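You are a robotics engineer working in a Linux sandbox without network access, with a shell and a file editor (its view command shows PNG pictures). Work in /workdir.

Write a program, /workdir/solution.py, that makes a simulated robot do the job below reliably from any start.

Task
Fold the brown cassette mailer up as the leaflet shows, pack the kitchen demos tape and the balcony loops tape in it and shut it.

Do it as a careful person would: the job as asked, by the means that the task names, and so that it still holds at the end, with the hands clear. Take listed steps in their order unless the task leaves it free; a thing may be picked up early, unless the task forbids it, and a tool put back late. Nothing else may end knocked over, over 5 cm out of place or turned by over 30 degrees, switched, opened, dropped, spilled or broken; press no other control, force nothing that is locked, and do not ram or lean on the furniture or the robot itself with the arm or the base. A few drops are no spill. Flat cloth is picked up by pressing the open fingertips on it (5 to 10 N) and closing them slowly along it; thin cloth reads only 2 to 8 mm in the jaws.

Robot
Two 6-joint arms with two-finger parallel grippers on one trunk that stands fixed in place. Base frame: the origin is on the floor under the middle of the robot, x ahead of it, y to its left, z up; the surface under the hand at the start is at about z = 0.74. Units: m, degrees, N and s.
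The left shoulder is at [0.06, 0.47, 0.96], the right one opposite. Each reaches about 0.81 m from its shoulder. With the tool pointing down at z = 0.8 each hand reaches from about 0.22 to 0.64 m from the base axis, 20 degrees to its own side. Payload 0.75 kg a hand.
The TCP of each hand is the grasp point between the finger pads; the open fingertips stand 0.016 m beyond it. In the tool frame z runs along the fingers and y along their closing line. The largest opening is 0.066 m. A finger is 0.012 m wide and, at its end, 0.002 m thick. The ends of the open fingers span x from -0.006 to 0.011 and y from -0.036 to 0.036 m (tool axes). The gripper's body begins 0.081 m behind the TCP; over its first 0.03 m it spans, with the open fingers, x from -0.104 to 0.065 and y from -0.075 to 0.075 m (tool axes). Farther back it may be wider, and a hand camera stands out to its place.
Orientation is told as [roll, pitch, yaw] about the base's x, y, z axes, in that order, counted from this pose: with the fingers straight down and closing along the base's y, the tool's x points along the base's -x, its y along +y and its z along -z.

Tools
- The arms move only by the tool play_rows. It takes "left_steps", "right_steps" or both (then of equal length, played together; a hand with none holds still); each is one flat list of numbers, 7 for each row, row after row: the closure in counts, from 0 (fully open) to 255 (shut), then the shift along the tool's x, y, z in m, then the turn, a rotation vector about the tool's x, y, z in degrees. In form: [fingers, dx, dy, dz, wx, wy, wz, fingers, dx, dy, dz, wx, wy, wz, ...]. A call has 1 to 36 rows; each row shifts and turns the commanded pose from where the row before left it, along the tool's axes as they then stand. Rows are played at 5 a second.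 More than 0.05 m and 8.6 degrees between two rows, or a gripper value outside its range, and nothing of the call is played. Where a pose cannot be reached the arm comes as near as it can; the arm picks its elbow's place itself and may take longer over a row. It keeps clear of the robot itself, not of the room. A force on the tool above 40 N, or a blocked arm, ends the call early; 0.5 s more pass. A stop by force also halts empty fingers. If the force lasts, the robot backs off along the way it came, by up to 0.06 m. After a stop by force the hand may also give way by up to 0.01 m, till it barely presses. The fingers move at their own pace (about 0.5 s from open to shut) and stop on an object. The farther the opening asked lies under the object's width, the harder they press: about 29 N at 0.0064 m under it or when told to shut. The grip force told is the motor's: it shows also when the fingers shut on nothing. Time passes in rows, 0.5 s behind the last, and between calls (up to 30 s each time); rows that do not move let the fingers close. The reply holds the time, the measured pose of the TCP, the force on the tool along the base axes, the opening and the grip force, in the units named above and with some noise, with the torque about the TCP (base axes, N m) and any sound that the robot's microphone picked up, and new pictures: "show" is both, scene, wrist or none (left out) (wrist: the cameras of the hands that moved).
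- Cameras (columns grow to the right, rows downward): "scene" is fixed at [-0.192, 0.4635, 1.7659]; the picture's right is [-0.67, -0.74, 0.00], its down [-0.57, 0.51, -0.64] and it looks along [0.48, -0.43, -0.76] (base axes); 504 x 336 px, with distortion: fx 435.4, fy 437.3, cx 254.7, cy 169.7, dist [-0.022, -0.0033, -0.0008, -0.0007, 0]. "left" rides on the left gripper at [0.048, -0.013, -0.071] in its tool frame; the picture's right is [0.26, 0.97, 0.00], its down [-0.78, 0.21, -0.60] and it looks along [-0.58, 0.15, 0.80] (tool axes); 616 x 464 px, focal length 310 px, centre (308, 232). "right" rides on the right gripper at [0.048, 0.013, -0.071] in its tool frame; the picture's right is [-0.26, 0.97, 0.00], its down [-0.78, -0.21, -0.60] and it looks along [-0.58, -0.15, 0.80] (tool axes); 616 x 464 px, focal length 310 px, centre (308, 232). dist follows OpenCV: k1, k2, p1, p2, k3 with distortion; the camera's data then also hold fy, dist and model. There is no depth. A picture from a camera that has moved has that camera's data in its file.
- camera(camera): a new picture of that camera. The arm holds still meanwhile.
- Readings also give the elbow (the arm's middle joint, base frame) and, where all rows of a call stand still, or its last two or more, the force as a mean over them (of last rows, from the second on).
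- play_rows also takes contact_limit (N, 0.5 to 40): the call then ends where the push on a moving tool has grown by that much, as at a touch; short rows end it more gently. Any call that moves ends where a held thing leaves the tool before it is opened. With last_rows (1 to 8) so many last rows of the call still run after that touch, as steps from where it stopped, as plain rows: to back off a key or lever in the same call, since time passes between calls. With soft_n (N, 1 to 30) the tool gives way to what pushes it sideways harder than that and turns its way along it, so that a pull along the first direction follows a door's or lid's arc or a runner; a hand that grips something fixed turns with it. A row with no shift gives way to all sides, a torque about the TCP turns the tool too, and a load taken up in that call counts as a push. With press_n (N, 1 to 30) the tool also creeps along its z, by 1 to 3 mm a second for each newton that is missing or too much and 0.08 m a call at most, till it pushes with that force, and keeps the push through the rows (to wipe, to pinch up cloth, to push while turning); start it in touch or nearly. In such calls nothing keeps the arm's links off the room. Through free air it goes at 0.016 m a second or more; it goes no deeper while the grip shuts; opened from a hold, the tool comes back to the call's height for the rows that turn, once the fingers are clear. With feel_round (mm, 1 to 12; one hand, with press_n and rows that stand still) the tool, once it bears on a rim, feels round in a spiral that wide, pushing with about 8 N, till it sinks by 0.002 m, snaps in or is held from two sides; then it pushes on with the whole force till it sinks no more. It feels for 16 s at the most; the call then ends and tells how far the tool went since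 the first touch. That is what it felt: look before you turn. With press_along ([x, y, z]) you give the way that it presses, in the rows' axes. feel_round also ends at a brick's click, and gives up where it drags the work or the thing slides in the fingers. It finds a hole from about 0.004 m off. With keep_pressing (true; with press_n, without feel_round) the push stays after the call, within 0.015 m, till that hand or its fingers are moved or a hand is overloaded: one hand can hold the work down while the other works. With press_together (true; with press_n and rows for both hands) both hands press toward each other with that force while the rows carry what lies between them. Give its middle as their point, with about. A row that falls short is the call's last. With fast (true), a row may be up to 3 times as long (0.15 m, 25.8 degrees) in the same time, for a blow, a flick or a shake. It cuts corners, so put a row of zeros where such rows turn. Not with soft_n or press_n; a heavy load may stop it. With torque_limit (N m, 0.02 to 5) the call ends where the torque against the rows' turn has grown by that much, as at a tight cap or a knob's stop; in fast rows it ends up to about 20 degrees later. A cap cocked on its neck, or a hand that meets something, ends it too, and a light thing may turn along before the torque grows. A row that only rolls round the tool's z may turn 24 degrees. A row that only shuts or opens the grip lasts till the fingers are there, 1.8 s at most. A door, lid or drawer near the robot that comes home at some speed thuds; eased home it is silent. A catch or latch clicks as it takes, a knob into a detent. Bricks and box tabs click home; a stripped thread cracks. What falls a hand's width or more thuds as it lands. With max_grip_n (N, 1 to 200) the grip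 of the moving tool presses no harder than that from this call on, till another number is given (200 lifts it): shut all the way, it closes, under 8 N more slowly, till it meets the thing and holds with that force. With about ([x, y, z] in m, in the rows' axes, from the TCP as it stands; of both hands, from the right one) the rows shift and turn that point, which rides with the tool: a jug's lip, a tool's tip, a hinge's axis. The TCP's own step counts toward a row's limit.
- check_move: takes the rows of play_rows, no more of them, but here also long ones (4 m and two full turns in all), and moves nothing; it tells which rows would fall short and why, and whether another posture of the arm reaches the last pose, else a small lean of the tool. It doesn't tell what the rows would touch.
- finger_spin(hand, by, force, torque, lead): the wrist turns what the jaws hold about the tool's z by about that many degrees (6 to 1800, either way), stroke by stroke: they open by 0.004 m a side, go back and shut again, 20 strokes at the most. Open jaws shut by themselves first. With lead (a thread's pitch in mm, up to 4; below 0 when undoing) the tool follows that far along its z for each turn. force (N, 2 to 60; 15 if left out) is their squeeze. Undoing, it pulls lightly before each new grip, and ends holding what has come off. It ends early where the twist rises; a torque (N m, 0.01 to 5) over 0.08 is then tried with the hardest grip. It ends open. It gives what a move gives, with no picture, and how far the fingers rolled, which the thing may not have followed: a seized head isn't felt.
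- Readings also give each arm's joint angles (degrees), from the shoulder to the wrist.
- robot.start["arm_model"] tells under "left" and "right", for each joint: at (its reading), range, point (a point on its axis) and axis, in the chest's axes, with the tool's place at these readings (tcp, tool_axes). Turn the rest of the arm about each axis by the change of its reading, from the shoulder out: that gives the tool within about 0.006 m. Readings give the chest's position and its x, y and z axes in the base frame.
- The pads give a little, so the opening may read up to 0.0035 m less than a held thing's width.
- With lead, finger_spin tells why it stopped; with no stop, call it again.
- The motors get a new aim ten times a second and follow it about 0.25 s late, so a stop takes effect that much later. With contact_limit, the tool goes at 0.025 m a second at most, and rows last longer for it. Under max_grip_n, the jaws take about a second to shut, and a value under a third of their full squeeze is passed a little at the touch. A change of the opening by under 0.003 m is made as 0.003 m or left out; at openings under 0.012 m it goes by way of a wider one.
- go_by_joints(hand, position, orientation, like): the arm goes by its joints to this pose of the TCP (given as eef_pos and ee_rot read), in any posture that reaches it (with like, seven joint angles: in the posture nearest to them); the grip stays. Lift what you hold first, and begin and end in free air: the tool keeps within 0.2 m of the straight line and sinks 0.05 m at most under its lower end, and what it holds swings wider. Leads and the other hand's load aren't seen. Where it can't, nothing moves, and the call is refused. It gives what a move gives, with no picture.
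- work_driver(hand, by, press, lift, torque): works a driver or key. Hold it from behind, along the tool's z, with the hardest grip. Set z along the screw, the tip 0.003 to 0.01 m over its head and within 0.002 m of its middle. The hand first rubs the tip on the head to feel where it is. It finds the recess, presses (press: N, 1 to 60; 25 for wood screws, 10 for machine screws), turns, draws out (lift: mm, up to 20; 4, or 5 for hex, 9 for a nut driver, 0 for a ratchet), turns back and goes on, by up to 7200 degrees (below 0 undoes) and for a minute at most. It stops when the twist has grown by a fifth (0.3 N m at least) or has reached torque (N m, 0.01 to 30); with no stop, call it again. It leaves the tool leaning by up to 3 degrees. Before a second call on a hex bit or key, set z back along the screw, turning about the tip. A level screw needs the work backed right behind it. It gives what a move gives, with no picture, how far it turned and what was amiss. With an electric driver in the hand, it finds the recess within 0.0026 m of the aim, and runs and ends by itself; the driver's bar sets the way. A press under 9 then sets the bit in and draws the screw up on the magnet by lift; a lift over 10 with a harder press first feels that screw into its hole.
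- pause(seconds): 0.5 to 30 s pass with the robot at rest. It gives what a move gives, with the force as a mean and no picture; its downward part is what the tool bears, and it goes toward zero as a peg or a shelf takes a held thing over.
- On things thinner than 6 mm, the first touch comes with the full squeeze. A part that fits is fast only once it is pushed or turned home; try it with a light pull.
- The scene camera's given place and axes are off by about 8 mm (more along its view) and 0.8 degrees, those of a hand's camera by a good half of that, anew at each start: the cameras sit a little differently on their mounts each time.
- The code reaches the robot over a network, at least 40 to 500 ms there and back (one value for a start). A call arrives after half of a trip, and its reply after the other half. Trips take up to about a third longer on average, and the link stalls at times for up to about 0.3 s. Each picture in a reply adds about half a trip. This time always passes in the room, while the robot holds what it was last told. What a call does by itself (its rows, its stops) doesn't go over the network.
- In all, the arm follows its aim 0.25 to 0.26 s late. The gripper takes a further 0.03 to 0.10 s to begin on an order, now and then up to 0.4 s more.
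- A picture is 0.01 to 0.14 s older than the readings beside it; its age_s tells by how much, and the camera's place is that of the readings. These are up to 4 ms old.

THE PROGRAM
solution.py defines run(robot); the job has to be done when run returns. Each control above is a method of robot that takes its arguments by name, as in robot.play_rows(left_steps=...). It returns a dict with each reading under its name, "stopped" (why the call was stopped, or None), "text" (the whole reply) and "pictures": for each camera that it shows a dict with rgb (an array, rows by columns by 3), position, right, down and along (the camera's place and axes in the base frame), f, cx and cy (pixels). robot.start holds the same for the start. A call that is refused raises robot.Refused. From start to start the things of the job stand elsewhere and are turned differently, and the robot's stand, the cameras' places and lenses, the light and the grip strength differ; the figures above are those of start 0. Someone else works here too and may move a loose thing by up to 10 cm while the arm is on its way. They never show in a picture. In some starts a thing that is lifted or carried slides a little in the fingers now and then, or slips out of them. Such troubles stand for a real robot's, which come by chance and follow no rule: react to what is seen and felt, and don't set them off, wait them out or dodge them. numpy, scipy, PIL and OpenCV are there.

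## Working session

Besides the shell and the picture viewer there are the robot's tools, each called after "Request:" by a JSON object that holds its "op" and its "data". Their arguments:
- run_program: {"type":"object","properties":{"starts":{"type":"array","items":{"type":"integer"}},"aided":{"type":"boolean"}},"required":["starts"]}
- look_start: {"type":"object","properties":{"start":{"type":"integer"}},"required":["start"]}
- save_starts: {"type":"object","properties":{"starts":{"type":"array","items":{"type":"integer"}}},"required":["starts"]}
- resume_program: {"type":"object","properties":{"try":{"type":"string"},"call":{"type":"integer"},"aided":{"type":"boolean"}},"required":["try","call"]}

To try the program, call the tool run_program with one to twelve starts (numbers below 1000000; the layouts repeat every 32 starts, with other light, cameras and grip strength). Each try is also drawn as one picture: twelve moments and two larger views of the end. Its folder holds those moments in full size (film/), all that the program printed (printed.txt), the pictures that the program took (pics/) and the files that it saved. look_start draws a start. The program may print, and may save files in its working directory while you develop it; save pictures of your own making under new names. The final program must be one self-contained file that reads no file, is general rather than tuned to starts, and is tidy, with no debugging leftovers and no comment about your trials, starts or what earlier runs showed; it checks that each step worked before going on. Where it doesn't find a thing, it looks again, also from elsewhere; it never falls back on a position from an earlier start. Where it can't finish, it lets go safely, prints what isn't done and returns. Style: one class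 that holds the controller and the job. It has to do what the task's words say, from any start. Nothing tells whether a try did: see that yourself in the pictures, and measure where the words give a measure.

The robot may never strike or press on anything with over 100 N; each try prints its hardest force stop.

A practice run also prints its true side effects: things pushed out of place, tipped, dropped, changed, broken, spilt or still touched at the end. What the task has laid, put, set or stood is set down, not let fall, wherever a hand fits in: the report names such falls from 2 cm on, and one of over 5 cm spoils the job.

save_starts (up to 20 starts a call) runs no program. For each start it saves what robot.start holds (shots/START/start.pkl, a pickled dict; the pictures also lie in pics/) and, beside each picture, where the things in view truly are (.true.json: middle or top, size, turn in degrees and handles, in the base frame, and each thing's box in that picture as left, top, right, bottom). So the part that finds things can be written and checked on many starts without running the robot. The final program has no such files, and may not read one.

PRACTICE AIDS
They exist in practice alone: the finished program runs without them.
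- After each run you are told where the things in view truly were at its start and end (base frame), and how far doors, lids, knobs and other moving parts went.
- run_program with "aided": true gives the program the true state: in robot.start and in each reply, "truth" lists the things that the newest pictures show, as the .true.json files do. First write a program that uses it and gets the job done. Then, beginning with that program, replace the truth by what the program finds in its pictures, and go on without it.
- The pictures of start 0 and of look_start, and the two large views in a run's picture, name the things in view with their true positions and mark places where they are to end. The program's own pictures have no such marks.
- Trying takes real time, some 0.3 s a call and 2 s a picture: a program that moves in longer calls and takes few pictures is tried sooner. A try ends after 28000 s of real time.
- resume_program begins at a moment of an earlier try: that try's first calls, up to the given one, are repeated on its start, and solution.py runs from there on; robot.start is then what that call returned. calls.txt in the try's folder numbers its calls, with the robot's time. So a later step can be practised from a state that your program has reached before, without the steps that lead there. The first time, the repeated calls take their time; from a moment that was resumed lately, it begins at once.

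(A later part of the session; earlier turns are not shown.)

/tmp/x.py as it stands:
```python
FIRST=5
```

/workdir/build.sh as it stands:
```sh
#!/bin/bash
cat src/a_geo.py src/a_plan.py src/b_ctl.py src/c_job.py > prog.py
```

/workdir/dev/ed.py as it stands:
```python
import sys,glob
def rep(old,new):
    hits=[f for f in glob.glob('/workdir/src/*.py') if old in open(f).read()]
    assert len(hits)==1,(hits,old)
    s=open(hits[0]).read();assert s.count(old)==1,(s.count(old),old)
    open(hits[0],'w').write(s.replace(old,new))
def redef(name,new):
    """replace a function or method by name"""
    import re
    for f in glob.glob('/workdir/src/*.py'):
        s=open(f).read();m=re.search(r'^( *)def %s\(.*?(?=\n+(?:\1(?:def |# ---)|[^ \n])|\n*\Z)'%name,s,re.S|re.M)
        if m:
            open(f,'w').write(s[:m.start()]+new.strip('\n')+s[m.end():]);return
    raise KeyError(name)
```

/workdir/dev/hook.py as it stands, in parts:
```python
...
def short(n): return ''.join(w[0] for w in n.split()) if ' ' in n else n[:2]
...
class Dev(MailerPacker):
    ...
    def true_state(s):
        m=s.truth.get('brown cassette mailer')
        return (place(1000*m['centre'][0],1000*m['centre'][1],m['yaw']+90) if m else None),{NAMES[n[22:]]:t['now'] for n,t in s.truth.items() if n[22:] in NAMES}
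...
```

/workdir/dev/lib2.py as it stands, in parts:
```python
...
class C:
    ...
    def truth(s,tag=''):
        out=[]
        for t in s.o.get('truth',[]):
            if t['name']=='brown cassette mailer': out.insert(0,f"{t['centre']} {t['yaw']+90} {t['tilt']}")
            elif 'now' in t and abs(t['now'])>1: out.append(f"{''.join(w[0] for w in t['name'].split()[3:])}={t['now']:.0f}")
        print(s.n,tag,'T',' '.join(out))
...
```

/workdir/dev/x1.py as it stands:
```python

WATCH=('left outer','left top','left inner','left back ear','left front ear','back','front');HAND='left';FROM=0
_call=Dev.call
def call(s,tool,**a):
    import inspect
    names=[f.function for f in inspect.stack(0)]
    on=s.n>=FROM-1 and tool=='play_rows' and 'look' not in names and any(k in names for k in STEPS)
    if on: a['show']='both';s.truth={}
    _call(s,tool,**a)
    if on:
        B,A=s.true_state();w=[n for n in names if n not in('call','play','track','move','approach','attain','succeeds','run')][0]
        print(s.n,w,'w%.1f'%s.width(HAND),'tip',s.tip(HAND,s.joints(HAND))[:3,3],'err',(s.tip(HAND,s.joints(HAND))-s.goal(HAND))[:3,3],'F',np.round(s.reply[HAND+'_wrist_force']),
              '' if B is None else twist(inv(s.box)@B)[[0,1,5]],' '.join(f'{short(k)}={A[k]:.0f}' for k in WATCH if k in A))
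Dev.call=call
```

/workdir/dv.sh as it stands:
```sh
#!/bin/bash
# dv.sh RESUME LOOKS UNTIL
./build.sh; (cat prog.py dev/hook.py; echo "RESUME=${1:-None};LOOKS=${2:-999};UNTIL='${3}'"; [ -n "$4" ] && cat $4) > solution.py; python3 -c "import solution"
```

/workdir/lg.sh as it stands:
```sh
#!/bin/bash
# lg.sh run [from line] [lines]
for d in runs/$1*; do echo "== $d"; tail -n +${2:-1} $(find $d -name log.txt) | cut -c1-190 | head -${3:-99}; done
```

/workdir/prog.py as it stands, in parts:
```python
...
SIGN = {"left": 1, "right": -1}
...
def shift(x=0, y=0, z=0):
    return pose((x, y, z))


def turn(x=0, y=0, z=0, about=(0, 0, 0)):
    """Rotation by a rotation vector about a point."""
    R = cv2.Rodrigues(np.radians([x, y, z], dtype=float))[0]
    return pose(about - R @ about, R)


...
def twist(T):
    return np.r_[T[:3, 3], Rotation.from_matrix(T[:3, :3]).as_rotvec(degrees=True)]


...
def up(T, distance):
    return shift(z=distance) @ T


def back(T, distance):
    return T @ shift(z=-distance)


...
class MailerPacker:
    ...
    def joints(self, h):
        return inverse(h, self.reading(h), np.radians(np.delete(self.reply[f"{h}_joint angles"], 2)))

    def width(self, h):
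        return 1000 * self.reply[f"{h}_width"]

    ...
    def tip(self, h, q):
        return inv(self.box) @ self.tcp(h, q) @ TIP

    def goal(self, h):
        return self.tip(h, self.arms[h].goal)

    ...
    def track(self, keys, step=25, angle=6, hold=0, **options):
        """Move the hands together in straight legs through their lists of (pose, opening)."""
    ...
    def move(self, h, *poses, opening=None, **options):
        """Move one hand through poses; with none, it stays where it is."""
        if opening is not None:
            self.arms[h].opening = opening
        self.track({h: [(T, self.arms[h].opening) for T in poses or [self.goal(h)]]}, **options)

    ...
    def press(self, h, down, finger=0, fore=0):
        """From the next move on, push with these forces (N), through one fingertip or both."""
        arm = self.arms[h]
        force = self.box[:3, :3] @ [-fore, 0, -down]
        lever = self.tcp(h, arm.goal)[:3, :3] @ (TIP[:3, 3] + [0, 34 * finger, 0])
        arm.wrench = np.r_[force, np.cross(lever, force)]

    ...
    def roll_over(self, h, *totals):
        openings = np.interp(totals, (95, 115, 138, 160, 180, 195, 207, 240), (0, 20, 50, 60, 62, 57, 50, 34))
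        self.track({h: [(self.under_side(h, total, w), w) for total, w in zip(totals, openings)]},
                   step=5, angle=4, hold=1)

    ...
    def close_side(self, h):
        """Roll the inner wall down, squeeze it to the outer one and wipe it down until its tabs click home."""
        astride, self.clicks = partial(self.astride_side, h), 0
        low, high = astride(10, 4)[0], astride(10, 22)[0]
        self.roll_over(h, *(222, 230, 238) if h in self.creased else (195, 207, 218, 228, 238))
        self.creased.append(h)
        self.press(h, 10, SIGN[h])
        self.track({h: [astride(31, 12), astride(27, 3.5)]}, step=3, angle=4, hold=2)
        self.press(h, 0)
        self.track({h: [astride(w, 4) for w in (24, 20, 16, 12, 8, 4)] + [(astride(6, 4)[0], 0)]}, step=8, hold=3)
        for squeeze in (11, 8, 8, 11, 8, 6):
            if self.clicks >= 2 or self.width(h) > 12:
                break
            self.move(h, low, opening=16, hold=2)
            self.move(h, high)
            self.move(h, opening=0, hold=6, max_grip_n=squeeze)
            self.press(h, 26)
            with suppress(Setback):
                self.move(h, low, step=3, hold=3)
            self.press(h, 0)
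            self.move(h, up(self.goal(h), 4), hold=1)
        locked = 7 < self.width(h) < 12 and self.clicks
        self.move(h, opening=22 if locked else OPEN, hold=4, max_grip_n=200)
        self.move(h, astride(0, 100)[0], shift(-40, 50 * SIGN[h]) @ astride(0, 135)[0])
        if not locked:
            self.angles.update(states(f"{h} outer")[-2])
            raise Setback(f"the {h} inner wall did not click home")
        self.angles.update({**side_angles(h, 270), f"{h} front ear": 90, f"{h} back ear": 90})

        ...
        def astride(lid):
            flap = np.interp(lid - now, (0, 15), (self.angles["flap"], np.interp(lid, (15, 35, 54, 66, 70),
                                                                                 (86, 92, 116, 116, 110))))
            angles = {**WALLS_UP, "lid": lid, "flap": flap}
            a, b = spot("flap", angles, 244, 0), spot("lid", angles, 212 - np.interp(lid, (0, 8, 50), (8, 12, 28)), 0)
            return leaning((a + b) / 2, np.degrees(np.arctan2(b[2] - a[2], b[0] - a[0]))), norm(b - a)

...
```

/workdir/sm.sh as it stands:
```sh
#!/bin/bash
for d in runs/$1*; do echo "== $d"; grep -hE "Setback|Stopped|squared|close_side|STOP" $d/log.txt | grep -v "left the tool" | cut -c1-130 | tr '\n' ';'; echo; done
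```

View /workdir/m.png

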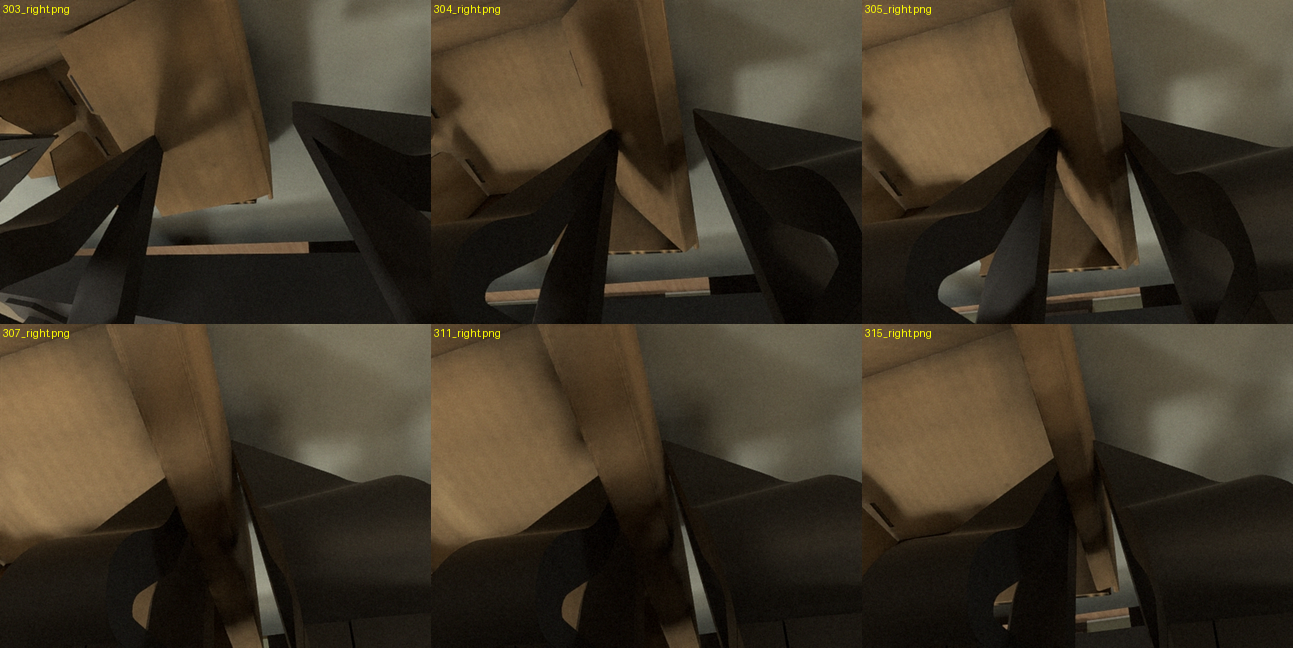

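```bash
cd /workdir && (echo "FIRST=4;STEPS=('seat_side',)"; cat dev/x1.py; cat <<'E'
WATCH=('right outer','right top','right inner','right back ear','right front ear','back','front');HAND='right'
E
) > /tmp/x.py; ./dv.sh "('076_start51',376)" 1 "" /tmp/x.py
```

```text
(no output)
```

Request:
{"op": "resume_program", "data": {"try": "076_start51", "call": 376, "aided": true}}

```text
start 51: the program ran to its end; ended at 1075 s after 14 calls; force stops 0; side effects: none; picture: runs/078_start51/film.png
truly, at the start (base frame, m): brown cassette mailer middle [0.328, 0.07, 0.741], turned -113.0 degrees; kitchen demos tape middle [0.434, -0.173, 0.784], turned -87.0 degrees; brown cassette mailer inside top [0.331, 0.069, 0.743], turned -113.0 degrees; balcony loops tape middle [0.438, -0.253, 0.784], turned -87.0 degrees; brown cassette mailer left outer wall middle [0.371, 0.174, 0.741], turned to -0.0 degrees (shut 90.0, open 0.0); brown cassette mailer left front ear middle [0.294, 0.196, 0.741], turned to -0.0 degrees (shut 90.0, open 0.0); brown cassette mailer left wall top middle [0.384, 0.204, 0.741], turned to 0.0 degrees (shut 90.0, open 0.0); brown cassette mailer front wall middle [0.253, 0.102, 0.741], turned to 0.0 degrees (shut 90.0, open 0.0); brown cassette mailer left back ear middle [0.441, 0.134, 0.741], turned to 0.0 degrees (shut 90.0, open 0.0); brown cassette mailer left inner wall middle [0.396, 0.233, 0.741], turned to 0.0 degrees (shut 90.0, open 0.0); brown cassette mailer back wall middle [0.403, 0.039, 0.741], turned to -0.0 degrees (shut 90.0, open 0.0); brown cassette mailer right front ear middle [0.214, 0.007, 0.741], turned to -0.0 degrees (shut 90.0, open 0.0); brown cassette mailer right outer wall middle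 [0.284, -0.033, 0.741], turned to -0.0 degrees (shut 90.0, open 0.0); brown cassette mailer left lid wing middle [0.513, 0.093, 0.741], turned to 0.0 degrees (shut 90.0, open 0.0); brown cassette mailer right inner wall middle [0.259, -0.092, 0.741], turned to 0.0 degrees (shut 90.0, open 0.0); brown cassette mailer lid middle [0.477, 0.008, 0.741], turned to -0.0 degrees (shut 90.0, open 0.0)
truly, at the end (base frame, m): brown cassette mailer middle [0.354, 0.102, 0.741], turned -96.0 degrees; kitchen demos tape middle [0.434, -0.173, 0.784], turned -87.0 degrees; brown cassette mailer inside top [0.358, 0.101, 0.743], turned -96.0 degrees; balcony loops tape middle [0.438, -0.253, 0.784], turned -87.0 degrees; brown cassette mailer tuck flap middle [0.42, 0.094, 0.926], turned to -0.0 degrees (shut 90.0, open 0.0); brown cassette mailer right lid wing middle [0.403, 0.002, 0.851], turned to 0.5 degrees (shut 90.0, open 0.0); brown cassette mailer left lid wing middle [0.424, 0.187, 0.851], turned to 0.5 degrees (shut 90.0, open 0.0); brown cassette mailer lid middle [0.414, 0.095, 0.85], turned to -2.2 degrees (shut 90.0, open 0.0); brown cassette mailer right wall top middle [0.345, 0.022, 0.8], turned to 81.9 degrees (shut 90.0, open 0.0); brown cassette mailer right outer wall middle [0.345, 0.019, 0.771], turned to 89.5 degrees (shut 90.0, open 0.0); brown cassette mailer right inner wall middle [0.346, 0.026, 0.772], turned to 97.3 degrees (shut 90.0, open 0.0); brown cassette mailer left front ear middle [0.332, 0.192, 0.77], turned to 72.0 degrees (shut 90.0, open 0.0); brown cassette mailer right back ear middle [0.376, 0.018, 0.77], turned to 89.4 degrees (shut 90.0, open 0.0); brown cassette mailer right front ear middle [0.315, 0.025, 0.77], turned to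 89.4 degrees (shut 90.0, open 0.0); brown cassette mailer left back ear middle [0.398, 0.188, 0.77], turned to 63.2 degrees (shut 90.0, open 0.0); brown cassette mailer left inner wall middle [0.374, 0.277, 0.751], turned to 0.5 degrees (shut 90.0, open 0.0)
truly, parts that move: brown cassette mailer left outer wall turns from 90 (shut) to 0 (open) degrees: -0 at the start, -0 to 23.1 on the way, 6.3 at the end; brown cassette mailer left front ear turns from 90 (shut) to 0 (open) degrees: -0 at the start, -28.4 to 143.3 on the way, 72 at the end; brown cassette mailer left wall top turns from 90 (shut) to 0 (open) degrees: 0 at the start, -0.1 to 8.2 on the way, 0.4 at the end; brown cassette mailer front wall turns from 90 (shut) to 0 (open) degrees: 0 at the start, 0 to 143.2 on the way, 87.5 at the end; brown cassette mailer left back ear turns from 90 (shut) to 0 (open) degrees: 0 at the start, -21.3 to 134.4 on the way, 63.2 at the end; brown cassette mailer left inner wall turns from 90 (shut) to 0 (open) degrees: 0 at the start, -0.1 to 3.2 on the way, 0.5 at the end; brown cassette mailer back wall turns from 90 (shut) to 0 (open) degrees: -0 at the start, -0.1 to 133.6 on the way, 87.3 at the end; brown cassette mailer right front ear turns from 90 (shut) to 0 (open) degrees: -0 at the start, -14.4 to 145.7 on the way, 89.4 at the end
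0 setbacks; stopped by hook
```

```bash
cd /workdir && ./lg.sh 078; ls runs/078_start51/pics | grep right.png | tr '\n' ' '
```

```text
== runs/078_start51
377 swing w0.0 tip [ -54.5 -127.   103.7] err [0.5 0.5 1.7] F [1. 2. 3.] [10.9 -7.4 -0. ] ro=90 rt=74 ri=105 rbe=89 rfe=90 ba=86 fr=82
378 seat_side w0.0 tip [-17.1 -78.   71.5] err [-2.1 -0.5  1.5] F [ -4. -10.   0.] [10.9 -7.4 -0. ] ro=90 rt=74 ri=105 rbe=89 rfe=90 ba=86 fr=82
379 settle w0.0 tip [-13.6 -76.6  70.9] err [1.4 0.9 0.9] F [-4. -9.  1.] [10.9 -7.4 -0. ] ro=90 rt=74 ri=105 rbe=89 rfe=90 ba=86 fr=82
380 settle w0.0 tip [-13.9 -78.9  69.5] err [ 1.1 -1.4 -0.5] F [-2. -2.  1.] [10.9 -7.4 -0. ] ro=90 rt=74 ri=105 rbe=89 rfe=90 ba=86 fr=82
381 settle w0.0 tip [-14.1 -77.8  69.2] err [ 0.9 -0.3 -0.8] F [ 1.  1. -1.] [10.9 -7.4 -0. ] ro=90 rt=74 ri=105 rbe=89 rfe=90 ba=86 fr=82
382 settle w0.0 tip [-14.9 -77.   69.7] err [ 0.1  0.5 -0.3] F [ 1.  1. -1.] [10.9 -7.4 -0. ] ro=90 rt=74 ri=105 rbe=89 rfe=90 ba=86 fr=82
383 seat_side w0.0 tip [-16.2 -77.5  62.6] err [-1.2 -0.   0.6] F [1. 1. 2.] [10.9 -7.4 -0. ] ro=90 rt=74 ri=105 rbe=89 rfe=90 ba=86 fr=82
  384 heard click, click
384 seat_side w0.0 tip [-16.1 -78.3  60.1] err [-1.1 -0.8 -1.9] F [ 4.  7. 23.] [10.9 -7.4 -0. ] ro=90 rt=80 ri=99 rbe=89 rfe=89 ba=83 fr=82
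385 seat_side w0.0 tip [-16.  -77.5  76.7] err [-1.   0.  -0.3] F [-1. -2. -2.] [ 10.3 -10.5  -0. ] ro=90 rt=82 ri=97 rbe=89 rfe=89 ba=87 fr=88
386 seat_side w0.0 tip [ -52.7 -126.2  104.6] err [2.3 1.3 2.6] F [3. 8. 0.] [ 10.3 -10.5  -0. ] ro=90 rt=82 ri=97 rbe=89 rfe=89 ba=87 fr=88
390 t1075 box 344,110,-6 e[-11.3   7.   -0.3] q0.83 c1 fr=88 ba=86 lfe=79/72 lbe=85/63 rfe=82/89 rbe=82/89 ro=93/90 rt=90/82 ri=90/97
stopped by hook
429_right.png 430_right.png 431_right.png 432_right.png 433_right.png 434_right.png 435_right.png 436_right.png 437_right.png 438_right.png 439_right.png 443_right.png 
```

```bash
cd /workdir && cat > dev/wp.py <<'E'

FIRST=4
def st(s,tag,h='right'):
    B,A=s.true_state();m=s.truth.get('brown cassette mailer')
    print(s.n,tag,'w%.1f g%.0f'%(s.width(h),s.reply[h+'_grasp_force']),'tip',s.tip(h,s.joints(h))[:3,3],'F',np.round(s.reply[h+'_wrist_force']),'' if B is None else (twist(inv(s.box)@B)[[0,1,5]],m['centre'][2]),' '.join(f'{short(k)}={A[k]:.1f}' for k in (h+' outer',h+' top',h+' inner','back','front') if k in A))
def close_side(s,h):
    astride,s.clicks=partial(s.astride_side,h),0
    def mv(tag,*a,**k): s.truth={};s.move(h,*a,show='both',**k);st(s,tag,h)
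    s.roll_over(h,195,207,218,228,238);s.press(h,10,SIGN[h])
    s.track({h:[astride(31,12),astride(27,3.5)]},step=3,angle=4,hold=2);s.press(h,0)
    s.track({h:[astride(w,4) for w in(24,20,16,12,8,4)]+[(astride(6,4)[0],0)]},step=8,hold=3);mv('squeezed',hold=1)
    EXP(s,h,astride,mv);raise Stop
Dev.close_side=close_side
def wipe(s,h,astride,mv,squeeze,press,z=22,lean=0,dx=0,dy=0):
    R=shift(dx,dy)@turn(x=-SIGN[h]*lean,about=(0,80*SIGN[h],10));P=lambda z:R@astride(10,z)[0]
    s.move(h,P(4),opening=16,hold=2);s.move(h,P(z));mv(f'grip {squeeze}',opening=0,hold=8,max_grip_n=squeeze);s.press(h,press)
    with suppress(Setback):
        mv('half',P(z-4),step=3,hold=1);mv('end',P(4),step=3,hold=3)
    s.press(h,0);s.move(h,up(s.goal(h),4),hold=1)
    if s.clicks>=2: raise Stop
E
cat dev/wp.py > /tmp/x.py; cat >> /tmp/x.py <<'E'
def EXP(s,h,astride,mv):
    wipe(s,h,astride,mv,11,26,30)
    s.press("left", 0);s.move("left", up(s.goal("left"), 15), up(back(s.goal("left"), 50), 50))
    wipe(s,h,astride,mv,11,26,30)
    wipe(s,h,astride,mv,16,32,30)
    wipe(s,h,astride,mv,11,26,30,8)
    wipe(s,h,astride,mv,11,26,30,-8)
E
./dv.sh "('076_start49',249)" 20 "" /tmp/x.py
```

```text
(no output)
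```

Request:
{"op": "resume_program", "data": {"try": "076_start49", "call": 249, "aided": true}}

```text
start 49: the program ran to its end; ended at 767 s after 19 calls; force stops 0; side effects: tape mailer right side is still touched; tape mailer right inner is still touched; picture: runs/079_start49/film.png
truly, at the start (base frame, m): brown cassette mailer middle [0.285, 0.139, 0.741], turned -70.0 degrees; kitchen demos tape middle [0.367, -0.111, 0.784], turned -73.0 degrees; brown cassette mailer inside top [0.289, 0.14, 0.743], turned -70.0 degrees; balcony loops tape middle [0.391, -0.188, 0.784], turned -73.0 degrees; brown cassette mailer back wall middle [0.362, 0.166, 0.741], turned to -0.0 degrees (shut 90.0, open 0.0); tape stand middle [0.379, -0.149, 0.753], turned -73.0 degrees; brown cassette mailer left outer wall middle [0.247, 0.245, 0.741], turned to -0.0 degrees (shut 90.0, open 0.0); brown cassette mailer left back ear middle [0.326, 0.263, 0.741], turned to 0.0 degrees (shut 90.0, open 0.0); brown cassette mailer front wall middle [0.208, 0.112, 0.741], turned to 0.0 degrees (shut 90.0, open 0.0); brown cassette mailer right inner wall middle [0.344, -0.027, 0.741], turned to 0.0 degrees (shut 90.0, open 0.0); brown cassette mailer left wall top middle [0.236, 0.276, 0.741], turned to 0.0 degrees (shut 90.0, open 0.0); brown cassette mailer right front ear middle [0.244, 0.015, 0.741], turned to -0.0 degrees (shut 90.0, open 0.0); brown cassette mailer left front ear middle [0.175, 0.209, 0.741], turned to -0.0 degrees (shut 90.0, open 0.0); brown cassette mailer right wall top middle [0.334, 0.003, 0.741], turned to 0.0 degrees (shut 90.0, open 0.0); brown cassette mailer lid middle [0.437, 0.193, 0.741], turned to -0.0 degrees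 (shut 90.0, open 0.0); brown cassette mailer right back ear middle [0.395, 0.069, 0.741], turned to 0.0 degrees (shut 90.0, open 0.0)
truly, at the end (base frame, m): brown cassette mailer middle [0.334, 0.124, 0.742], turned -94.0 degrees; kitchen demos tape middle [0.367, -0.111, 0.784], turned -73.0 degrees; brown cassette mailer inside top [0.338, 0.123, 0.743], turned -94.0 degrees; balcony loops tape middle [0.391, -0.188, 0.784], turned -73.0 degrees; brown cassette mailer right front ear middle [0.297, 0.046, 0.77], turned to 89.5 degrees (shut 90.0, open 0.0); brown cassette mailer right outer wall middle [0.327, 0.041, 0.771], turned to 90.0 degrees (shut 90.0, open 0.0); brown cassette mailer right inner wall middle [0.328, 0.047, 0.772], turned to 96.4 degrees (shut 90.0, open 0.0); brown cassette mailer left back ear middle [0.373, 0.21, 0.77], turned to 66.1 degrees (shut 90.0, open 0.0); brown cassette mailer left front ear middle [0.309, 0.206, 0.77], turned to 88.3 degrees (shut 90.0, open 0.0); brown cassette mailer right wall top middle [0.328, 0.044, 0.8], turned to 84.1 degrees (shut 90.0, open 0.0); brown cassette mailer left outer wall middle [0.342, 0.236, 0.745], turned to 6.0 degrees (shut 90.0, open 0.0); brown cassette mailer right back ear middle [0.358, 0.041, 0.77], turned to 89.5 degrees (shut 90.0, open 0.0); brown cassette mailer left lid wing middle [0.397, 0.212, 0.851], turned to 0.5 degrees (shut 90.0, open 0.0); brown cassette mailer left inner wall middle [0.347, 0.299, 0.752], turned to 0.7 degrees (shut 90.0, open 0.0); brown cassette mailer front wall middle [0.28, 0.128, 0.77], turned to 87.9 degrees (shut 90.0, open 0.0); brown cassette mailer back wall middle [0.387, 0.12, 0.771], turned to 87.8 degrees (shut 90.0, open 0.0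)
truly, parts that move: brown cassette mailer back wall turns from 90 (shut) to 0 (open) degrees: -0 at the start, -0 to 92.6 on the way, 87.8 at the end; brown cassette mailer left outer wall turns from 90 (shut) to 0 (open) degrees: -0 at the start, -0 to 10.9 on the way, 6 at the end; brown cassette mailer left back ear turns from 90 (shut) to 0 (open) degrees: 0 at the start, 0 to 84.7 on the way, 66.1 at the end; brown cassette mailer front wall turns from 90 (shut) to 0 (open) degrees: 0 at the start, 0 to 87.9 on the way, 87.9 at the end; brown cassette mailer right inner wall turns from 90 (shut) to 0 (open) degrees: 0 at the start, 0 to 109.7 on the way, 96.4 at the end; brown cassette mailer left wall top turns from 90 (shut) to 0 (open) degrees: 0 at the start, 0 to 0.8 on the way, 0.7 at the end; brown cassette mailer right front ear turns from 90 (shut) to 0 (open) degrees: -0 at the start, -0 to 89.6 on the way, 89.5 at the end; brown cassette mailer left front ear turns from 90 (shut) to 0 (open) degrees: -0 at the start, -0 to 88.8 on the way, 88.3 at the end
0 setbacks; stopped by hook
```

```bash
cd /workdir && ./lg.sh 079
```

```text
== runs/079_start49
  squared fr=87 ba=92 lbe=79 lfe=89
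262 squeezed w8.4 g21 tip [ -6.8 -83.2   4.4] F [-2. -7. -0.] (array([-3.5, -1.2,  0.7]), 0.743) ro=90.0 rt=70.4 ri=109.7 ba=89.3 fr=86.0
265 grip 11 w8.7 g12 tip [ -6.6 -80.6  31.8] F [-1. -2. -2.] (array([-2.7,  1.9,  0.7]), 0.744) ro=89.9 rt=70.4 ri=109.7 fr=86.0
  266 heard click, click
266 half w9.0 g13 tip [ -7.5 -82.5  25. ] F [-1. -3. 17.] (array([-3.5, -0.2,  0.7]), 0.742) ro=89.8 rt=82.6 ri=97.8 fr=87.3
267 end w9.0 g12 tip [ -8.6 -83.3   3.9] F [ 2.  3. 18.] (array([-4.5, -0.3,  0.7]), 0.742) ro=90.0 rt=84.1 ri=96.4 ba=87.8 fr=87.9
stopped by hook
```

```bash
cd /workdir && python3 - <<'E'
import sys;sys.path.insert(0,'dev')
from ed import *
rep('astride(10, 22)[0]','astride(10, 32)[0]')
rep('for squeeze in (11, 8, 8, 11, 8, 6):','for squeeze in (14, 18, 11, 20, 14, 8):')
rep('''            self.move(h, opening=0, hold=6, max_grip_n=squeeze)
            self.press(h, 26)
''','''            self.move(h, opening=0, hold=11, max_grip_n=squeeze)
            self.press(h, 6 + 1.2 * squeeze)
''')
E
cat > /tmp/tr2.py <<'E'
FIRST=4
_mv=Dev.move
def move(s,h,*a,**k):
    on=k.get('step')==3 and k.get('hold')==3 or k.get('hold')==11
    if on: s.truth={};k['show']='both'
    _mv(s,h,*a,**k)
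    if on:
        B,A=s.true_state();print(s.n,'w%.1f g%.0f'%(s.width(h),s.reply[h+'_grasp_force']),'tip',s.tip(h,s.joints(h))[:3,3],'F',np.round(s.reply[h+'_wrist_force']),' '.join(f'{short(k)}={A[k]:.1f}' for k in (h+' outer',h+' top',h+' inner','back','front') if k in A))
Dev.move=move
E
./dv.sh "('076_start85',263)" 1 "" /tmp/tr2.py
```

```text
(no output)
```

Request:
{"op": "resume_program", "data": {"try": "076_start85", "call": 263, "aided": true}}

```text
start 85: the program ran to its end; ended at 896 s after 40 calls; force stops 0; side effects: none; picture: runs/080_start85/film.png
truly, at the start (base frame, m): brown cassette mailer middle [0.314, 0.203, 0.741], turned -70.0 degrees; kitchen demos tape middle [0.35, -0.066, 0.784], turned -93.0 degrees; brown cassette mailer inside top [0.318, 0.204, 0.743], turned -70.0 degrees; balcony loops tape middle [0.345, -0.146, 0.784], turned -93.0 degrees; brown cassette mailer left lid wing middle [0.435, 0.345, 0.741], turned to 0.0 degrees (shut 90.0, open 0.0); brown cassette mailer tuck flap middle [0.538, 0.283, 0.741], turned to -0.0 degrees (shut 90.0, open 0.0); brown cassette mailer lid middle [0.466, 0.258, 0.741], turned to -0.0 degrees (shut 90.0, open 0.0); brown cassette mailer left back ear middle [0.354, 0.327, 0.741], turned to 0.0 degrees (shut 90.0, open 0.0); brown cassette mailer back wall middle [0.391, 0.231, 0.741], turned to -0.0 degrees (shut 90.0, open 0.0); brown cassette mailer right lid wing middle [0.498, 0.17, 0.741], turned to 0.0 degrees (shut 90.0, open 0.0); mailer leaflet middle [0.738, 0.214, 0.873], turned -99.0 degrees; tape stand middle [0.347, -0.106, 0.753], turned -93.0 degrees; brown cassette mailer left outer wall middle [0.276, 0.309, 0.741], turned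 to -0.0 degrees (shut 90.0, open 0.0); brown cassette mailer right back ear middle [0.424, 0.133, 0.741], turned to 0.0 degrees (shut 90.0, open 0.0); brown cassette mailer right inner wall middle [0.374, 0.037, 0.741], turned to 0.0 degrees (shut 90.0, open 0.0); brown cassette mailer right front ear middle [0.273, 0.079, 0.741], turned to -0.0 degrees (shut 90.0, open 0.0)
truly, at the end (base frame, m): brown cassette mailer middle [0.333, 0.125, 0.741], turned -96.0 degrees; kitchen demos tape middle [0.35, -0.066, 0.784], turned -93.0 degrees; brown cassette mailer inside top [0.337, 0.125, 0.743], turned -96.0 degrees; balcony loops tape middle [0.345, -0.146, 0.784], turned -93.0 degrees; brown cassette mailer tuck flap middle [0.382, 0.12, 0.927], turned to -0.0 degrees (shut 90.0, open 0.0); brown cassette mailer right lid wing middle [0.373, 0.027, 0.851], turned to -1.2 degrees (shut 90.0, open 0.0); brown cassette mailer left lid wing middle [0.393, 0.212, 0.851], turned to 0.2 degrees (shut 90.0, open 0.0); brown cassette mailer lid middle [0.383, 0.119, 0.85], turned to -0.2 degrees (shut 90.0, open 0.0); brown cassette mailer right wall top middle [0.324, 0.045, 0.8], turned to 89.9 degrees (shut 90.0, open 0.0); brown cassette mailer right outer wall middle [0.323, 0.042, 0.771], turned to 89.5 degrees (shut 90.0, open 0.0); brown cassette mailer right inner wall middle [0.324, 0.049, 0.771], turned to 89.4 degrees (shut 90.0, open 0.0); brown cassette mailer left front ear middle [0.311, 0.21, 0.77], turned to 85.6 degrees (shut 90.0, open 0.0); brown cassette mailer right front ear middle [0.293, 0.049, 0.77], turned to 89.4 degrees (shut 90.0, open 0.0); brown cassette mailer left back ear middle [0.374, 0.212, 0.769], turned to 61.9 degrees (shut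 90.0, open 0.0); brown cassette mailer left inner wall middle [0.352, 0.3, 0.749], turned to 0.7 degrees (shut 90.0, open 0.0); brown cassette mailer left wall top middle [0.349, 0.269, 0.746], turned to 0.6 degrees (shut 90.0, open 0.0)
truly, parts that move: brown cassette mailer left lid wing turns from 90 (shut) to 0 (open) degrees: 0 at the start, 0 to 0.4 on the way, 0.2 at the end; brown cassette mailer tuck flap turns from 90 (shut) to 0 (open) degrees: -0 at the start, -0 to -0 on the way, -0 at the end; brown cassette mailer lid turns from 90 (shut) to 0 (open) degrees: -0 at the start, -0.2 to 0.2 on the way, -0.2 at the end; brown cassette mailer left back ear turns from 90 (shut) to 0 (open) degrees: 0 at the start, -20.3 to 137.4 on the way, 61.9 at the end; brown cassette mailer back wall turns from 90 (shut) to 0 (open) degrees: -0 at the start, -0.1 to 133 on the way, 90.9 at the end; brown cassette mailer right lid wing turns from 90 (shut) to 0 (open) degrees: 0 at the start, -2.9 to 0.5 on the way, -1.2 at the end; brown cassette mailer left outer wall turns from 90 (shut) to 0 (open) degrees: -0 at the start, -0 to 24.6 on the way, 4.3 at the end; brown cassette mailer right back ear turns from 90 (shut) to 0 (open) degrees: 0 at the start, -5.8 to 133.9 on the way, 89.4 at the end
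0 setbacks; stopped by hook
```

```bash
cd /workdir && ./lg.sh 080
```

```text
== runs/080_start85
  squared fr=86 ba=92 lbe=77 lfe=86
281 w12.3 g12 tip [ -5.4 -81.2  33.4] F [ 3.  6. -6.] ro=89.7 rt=70.1 ri=107.7 ba=89.7 fr=85.3
282 w8.8 g11 tip [ -9.5 -89.    2.3] F [ -5. -11.  22.] ro=90.3 rt=75.0 ri=105.2 ba=91.3 fr=85.3
286 w8.6 g17 tip [ -4.8 -78.4  33.6] F [3. 6. 1.] ro=89.9 rt=73.5 ri=106.6 ba=90.6 fr=85.3
  287 heard click, click
287 w8.7 g17 tip [ -5.2 -80.5  12. ] F [ 0.  1. 24.] ro=89.7 rt=81.8 ri=98.7 ba=90.9 fr=87.7
  close_side calls 15
303 t896 box 337,122,-6 e[ 4.2 -3.  -0.3] q0.86 c1 fr=88/88 ba=91/91 lfe=84/86 lbe=86/62 ro=91/90 rt=90/90 ri=90/89
stopped by hook
```

```bash
cd /workdir && python3 - <<'E'
import sys;sys.path.insert(0,'dev')
from ed import *
rep('for squeeze in (14, 18, 11, 20, 14, 8):','for squeeze in (18, 21, 15, 18, 12, 24):')
rep('self.press(h, 6 + 1.2 * squeeze)','self.press(h, 10 + squeeze)')
E
sed -i '/^FIRST=4/d' /tmp/tr2.py; sed -i "s/ or k.get('hold')==11//; s/;k\['show'\]='both'/;k['show']='wrist'/" /tmp/tr2.py; cp /tmp/tr2.py dev/tr2.py
./dv.sh None 45 "" dev/tr2.py; sed -i 's/close_side|STOP/close_side|STOP| g[0-9]+ tip/; s/tr .\\n. .;./tr "\\n" ";"/' sm.sh; cat sm.sh
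```

```text
#!/bin/bash
for d in runs/$1*; do echo "== $d"; grep -hE "Setback|Stopped|squared|close_side|STOP| g[0-9]+ tip" $d/log.txt | grep -v "left the tool" | cut -c1-130 | tr "\n" ";"; echo; done
```

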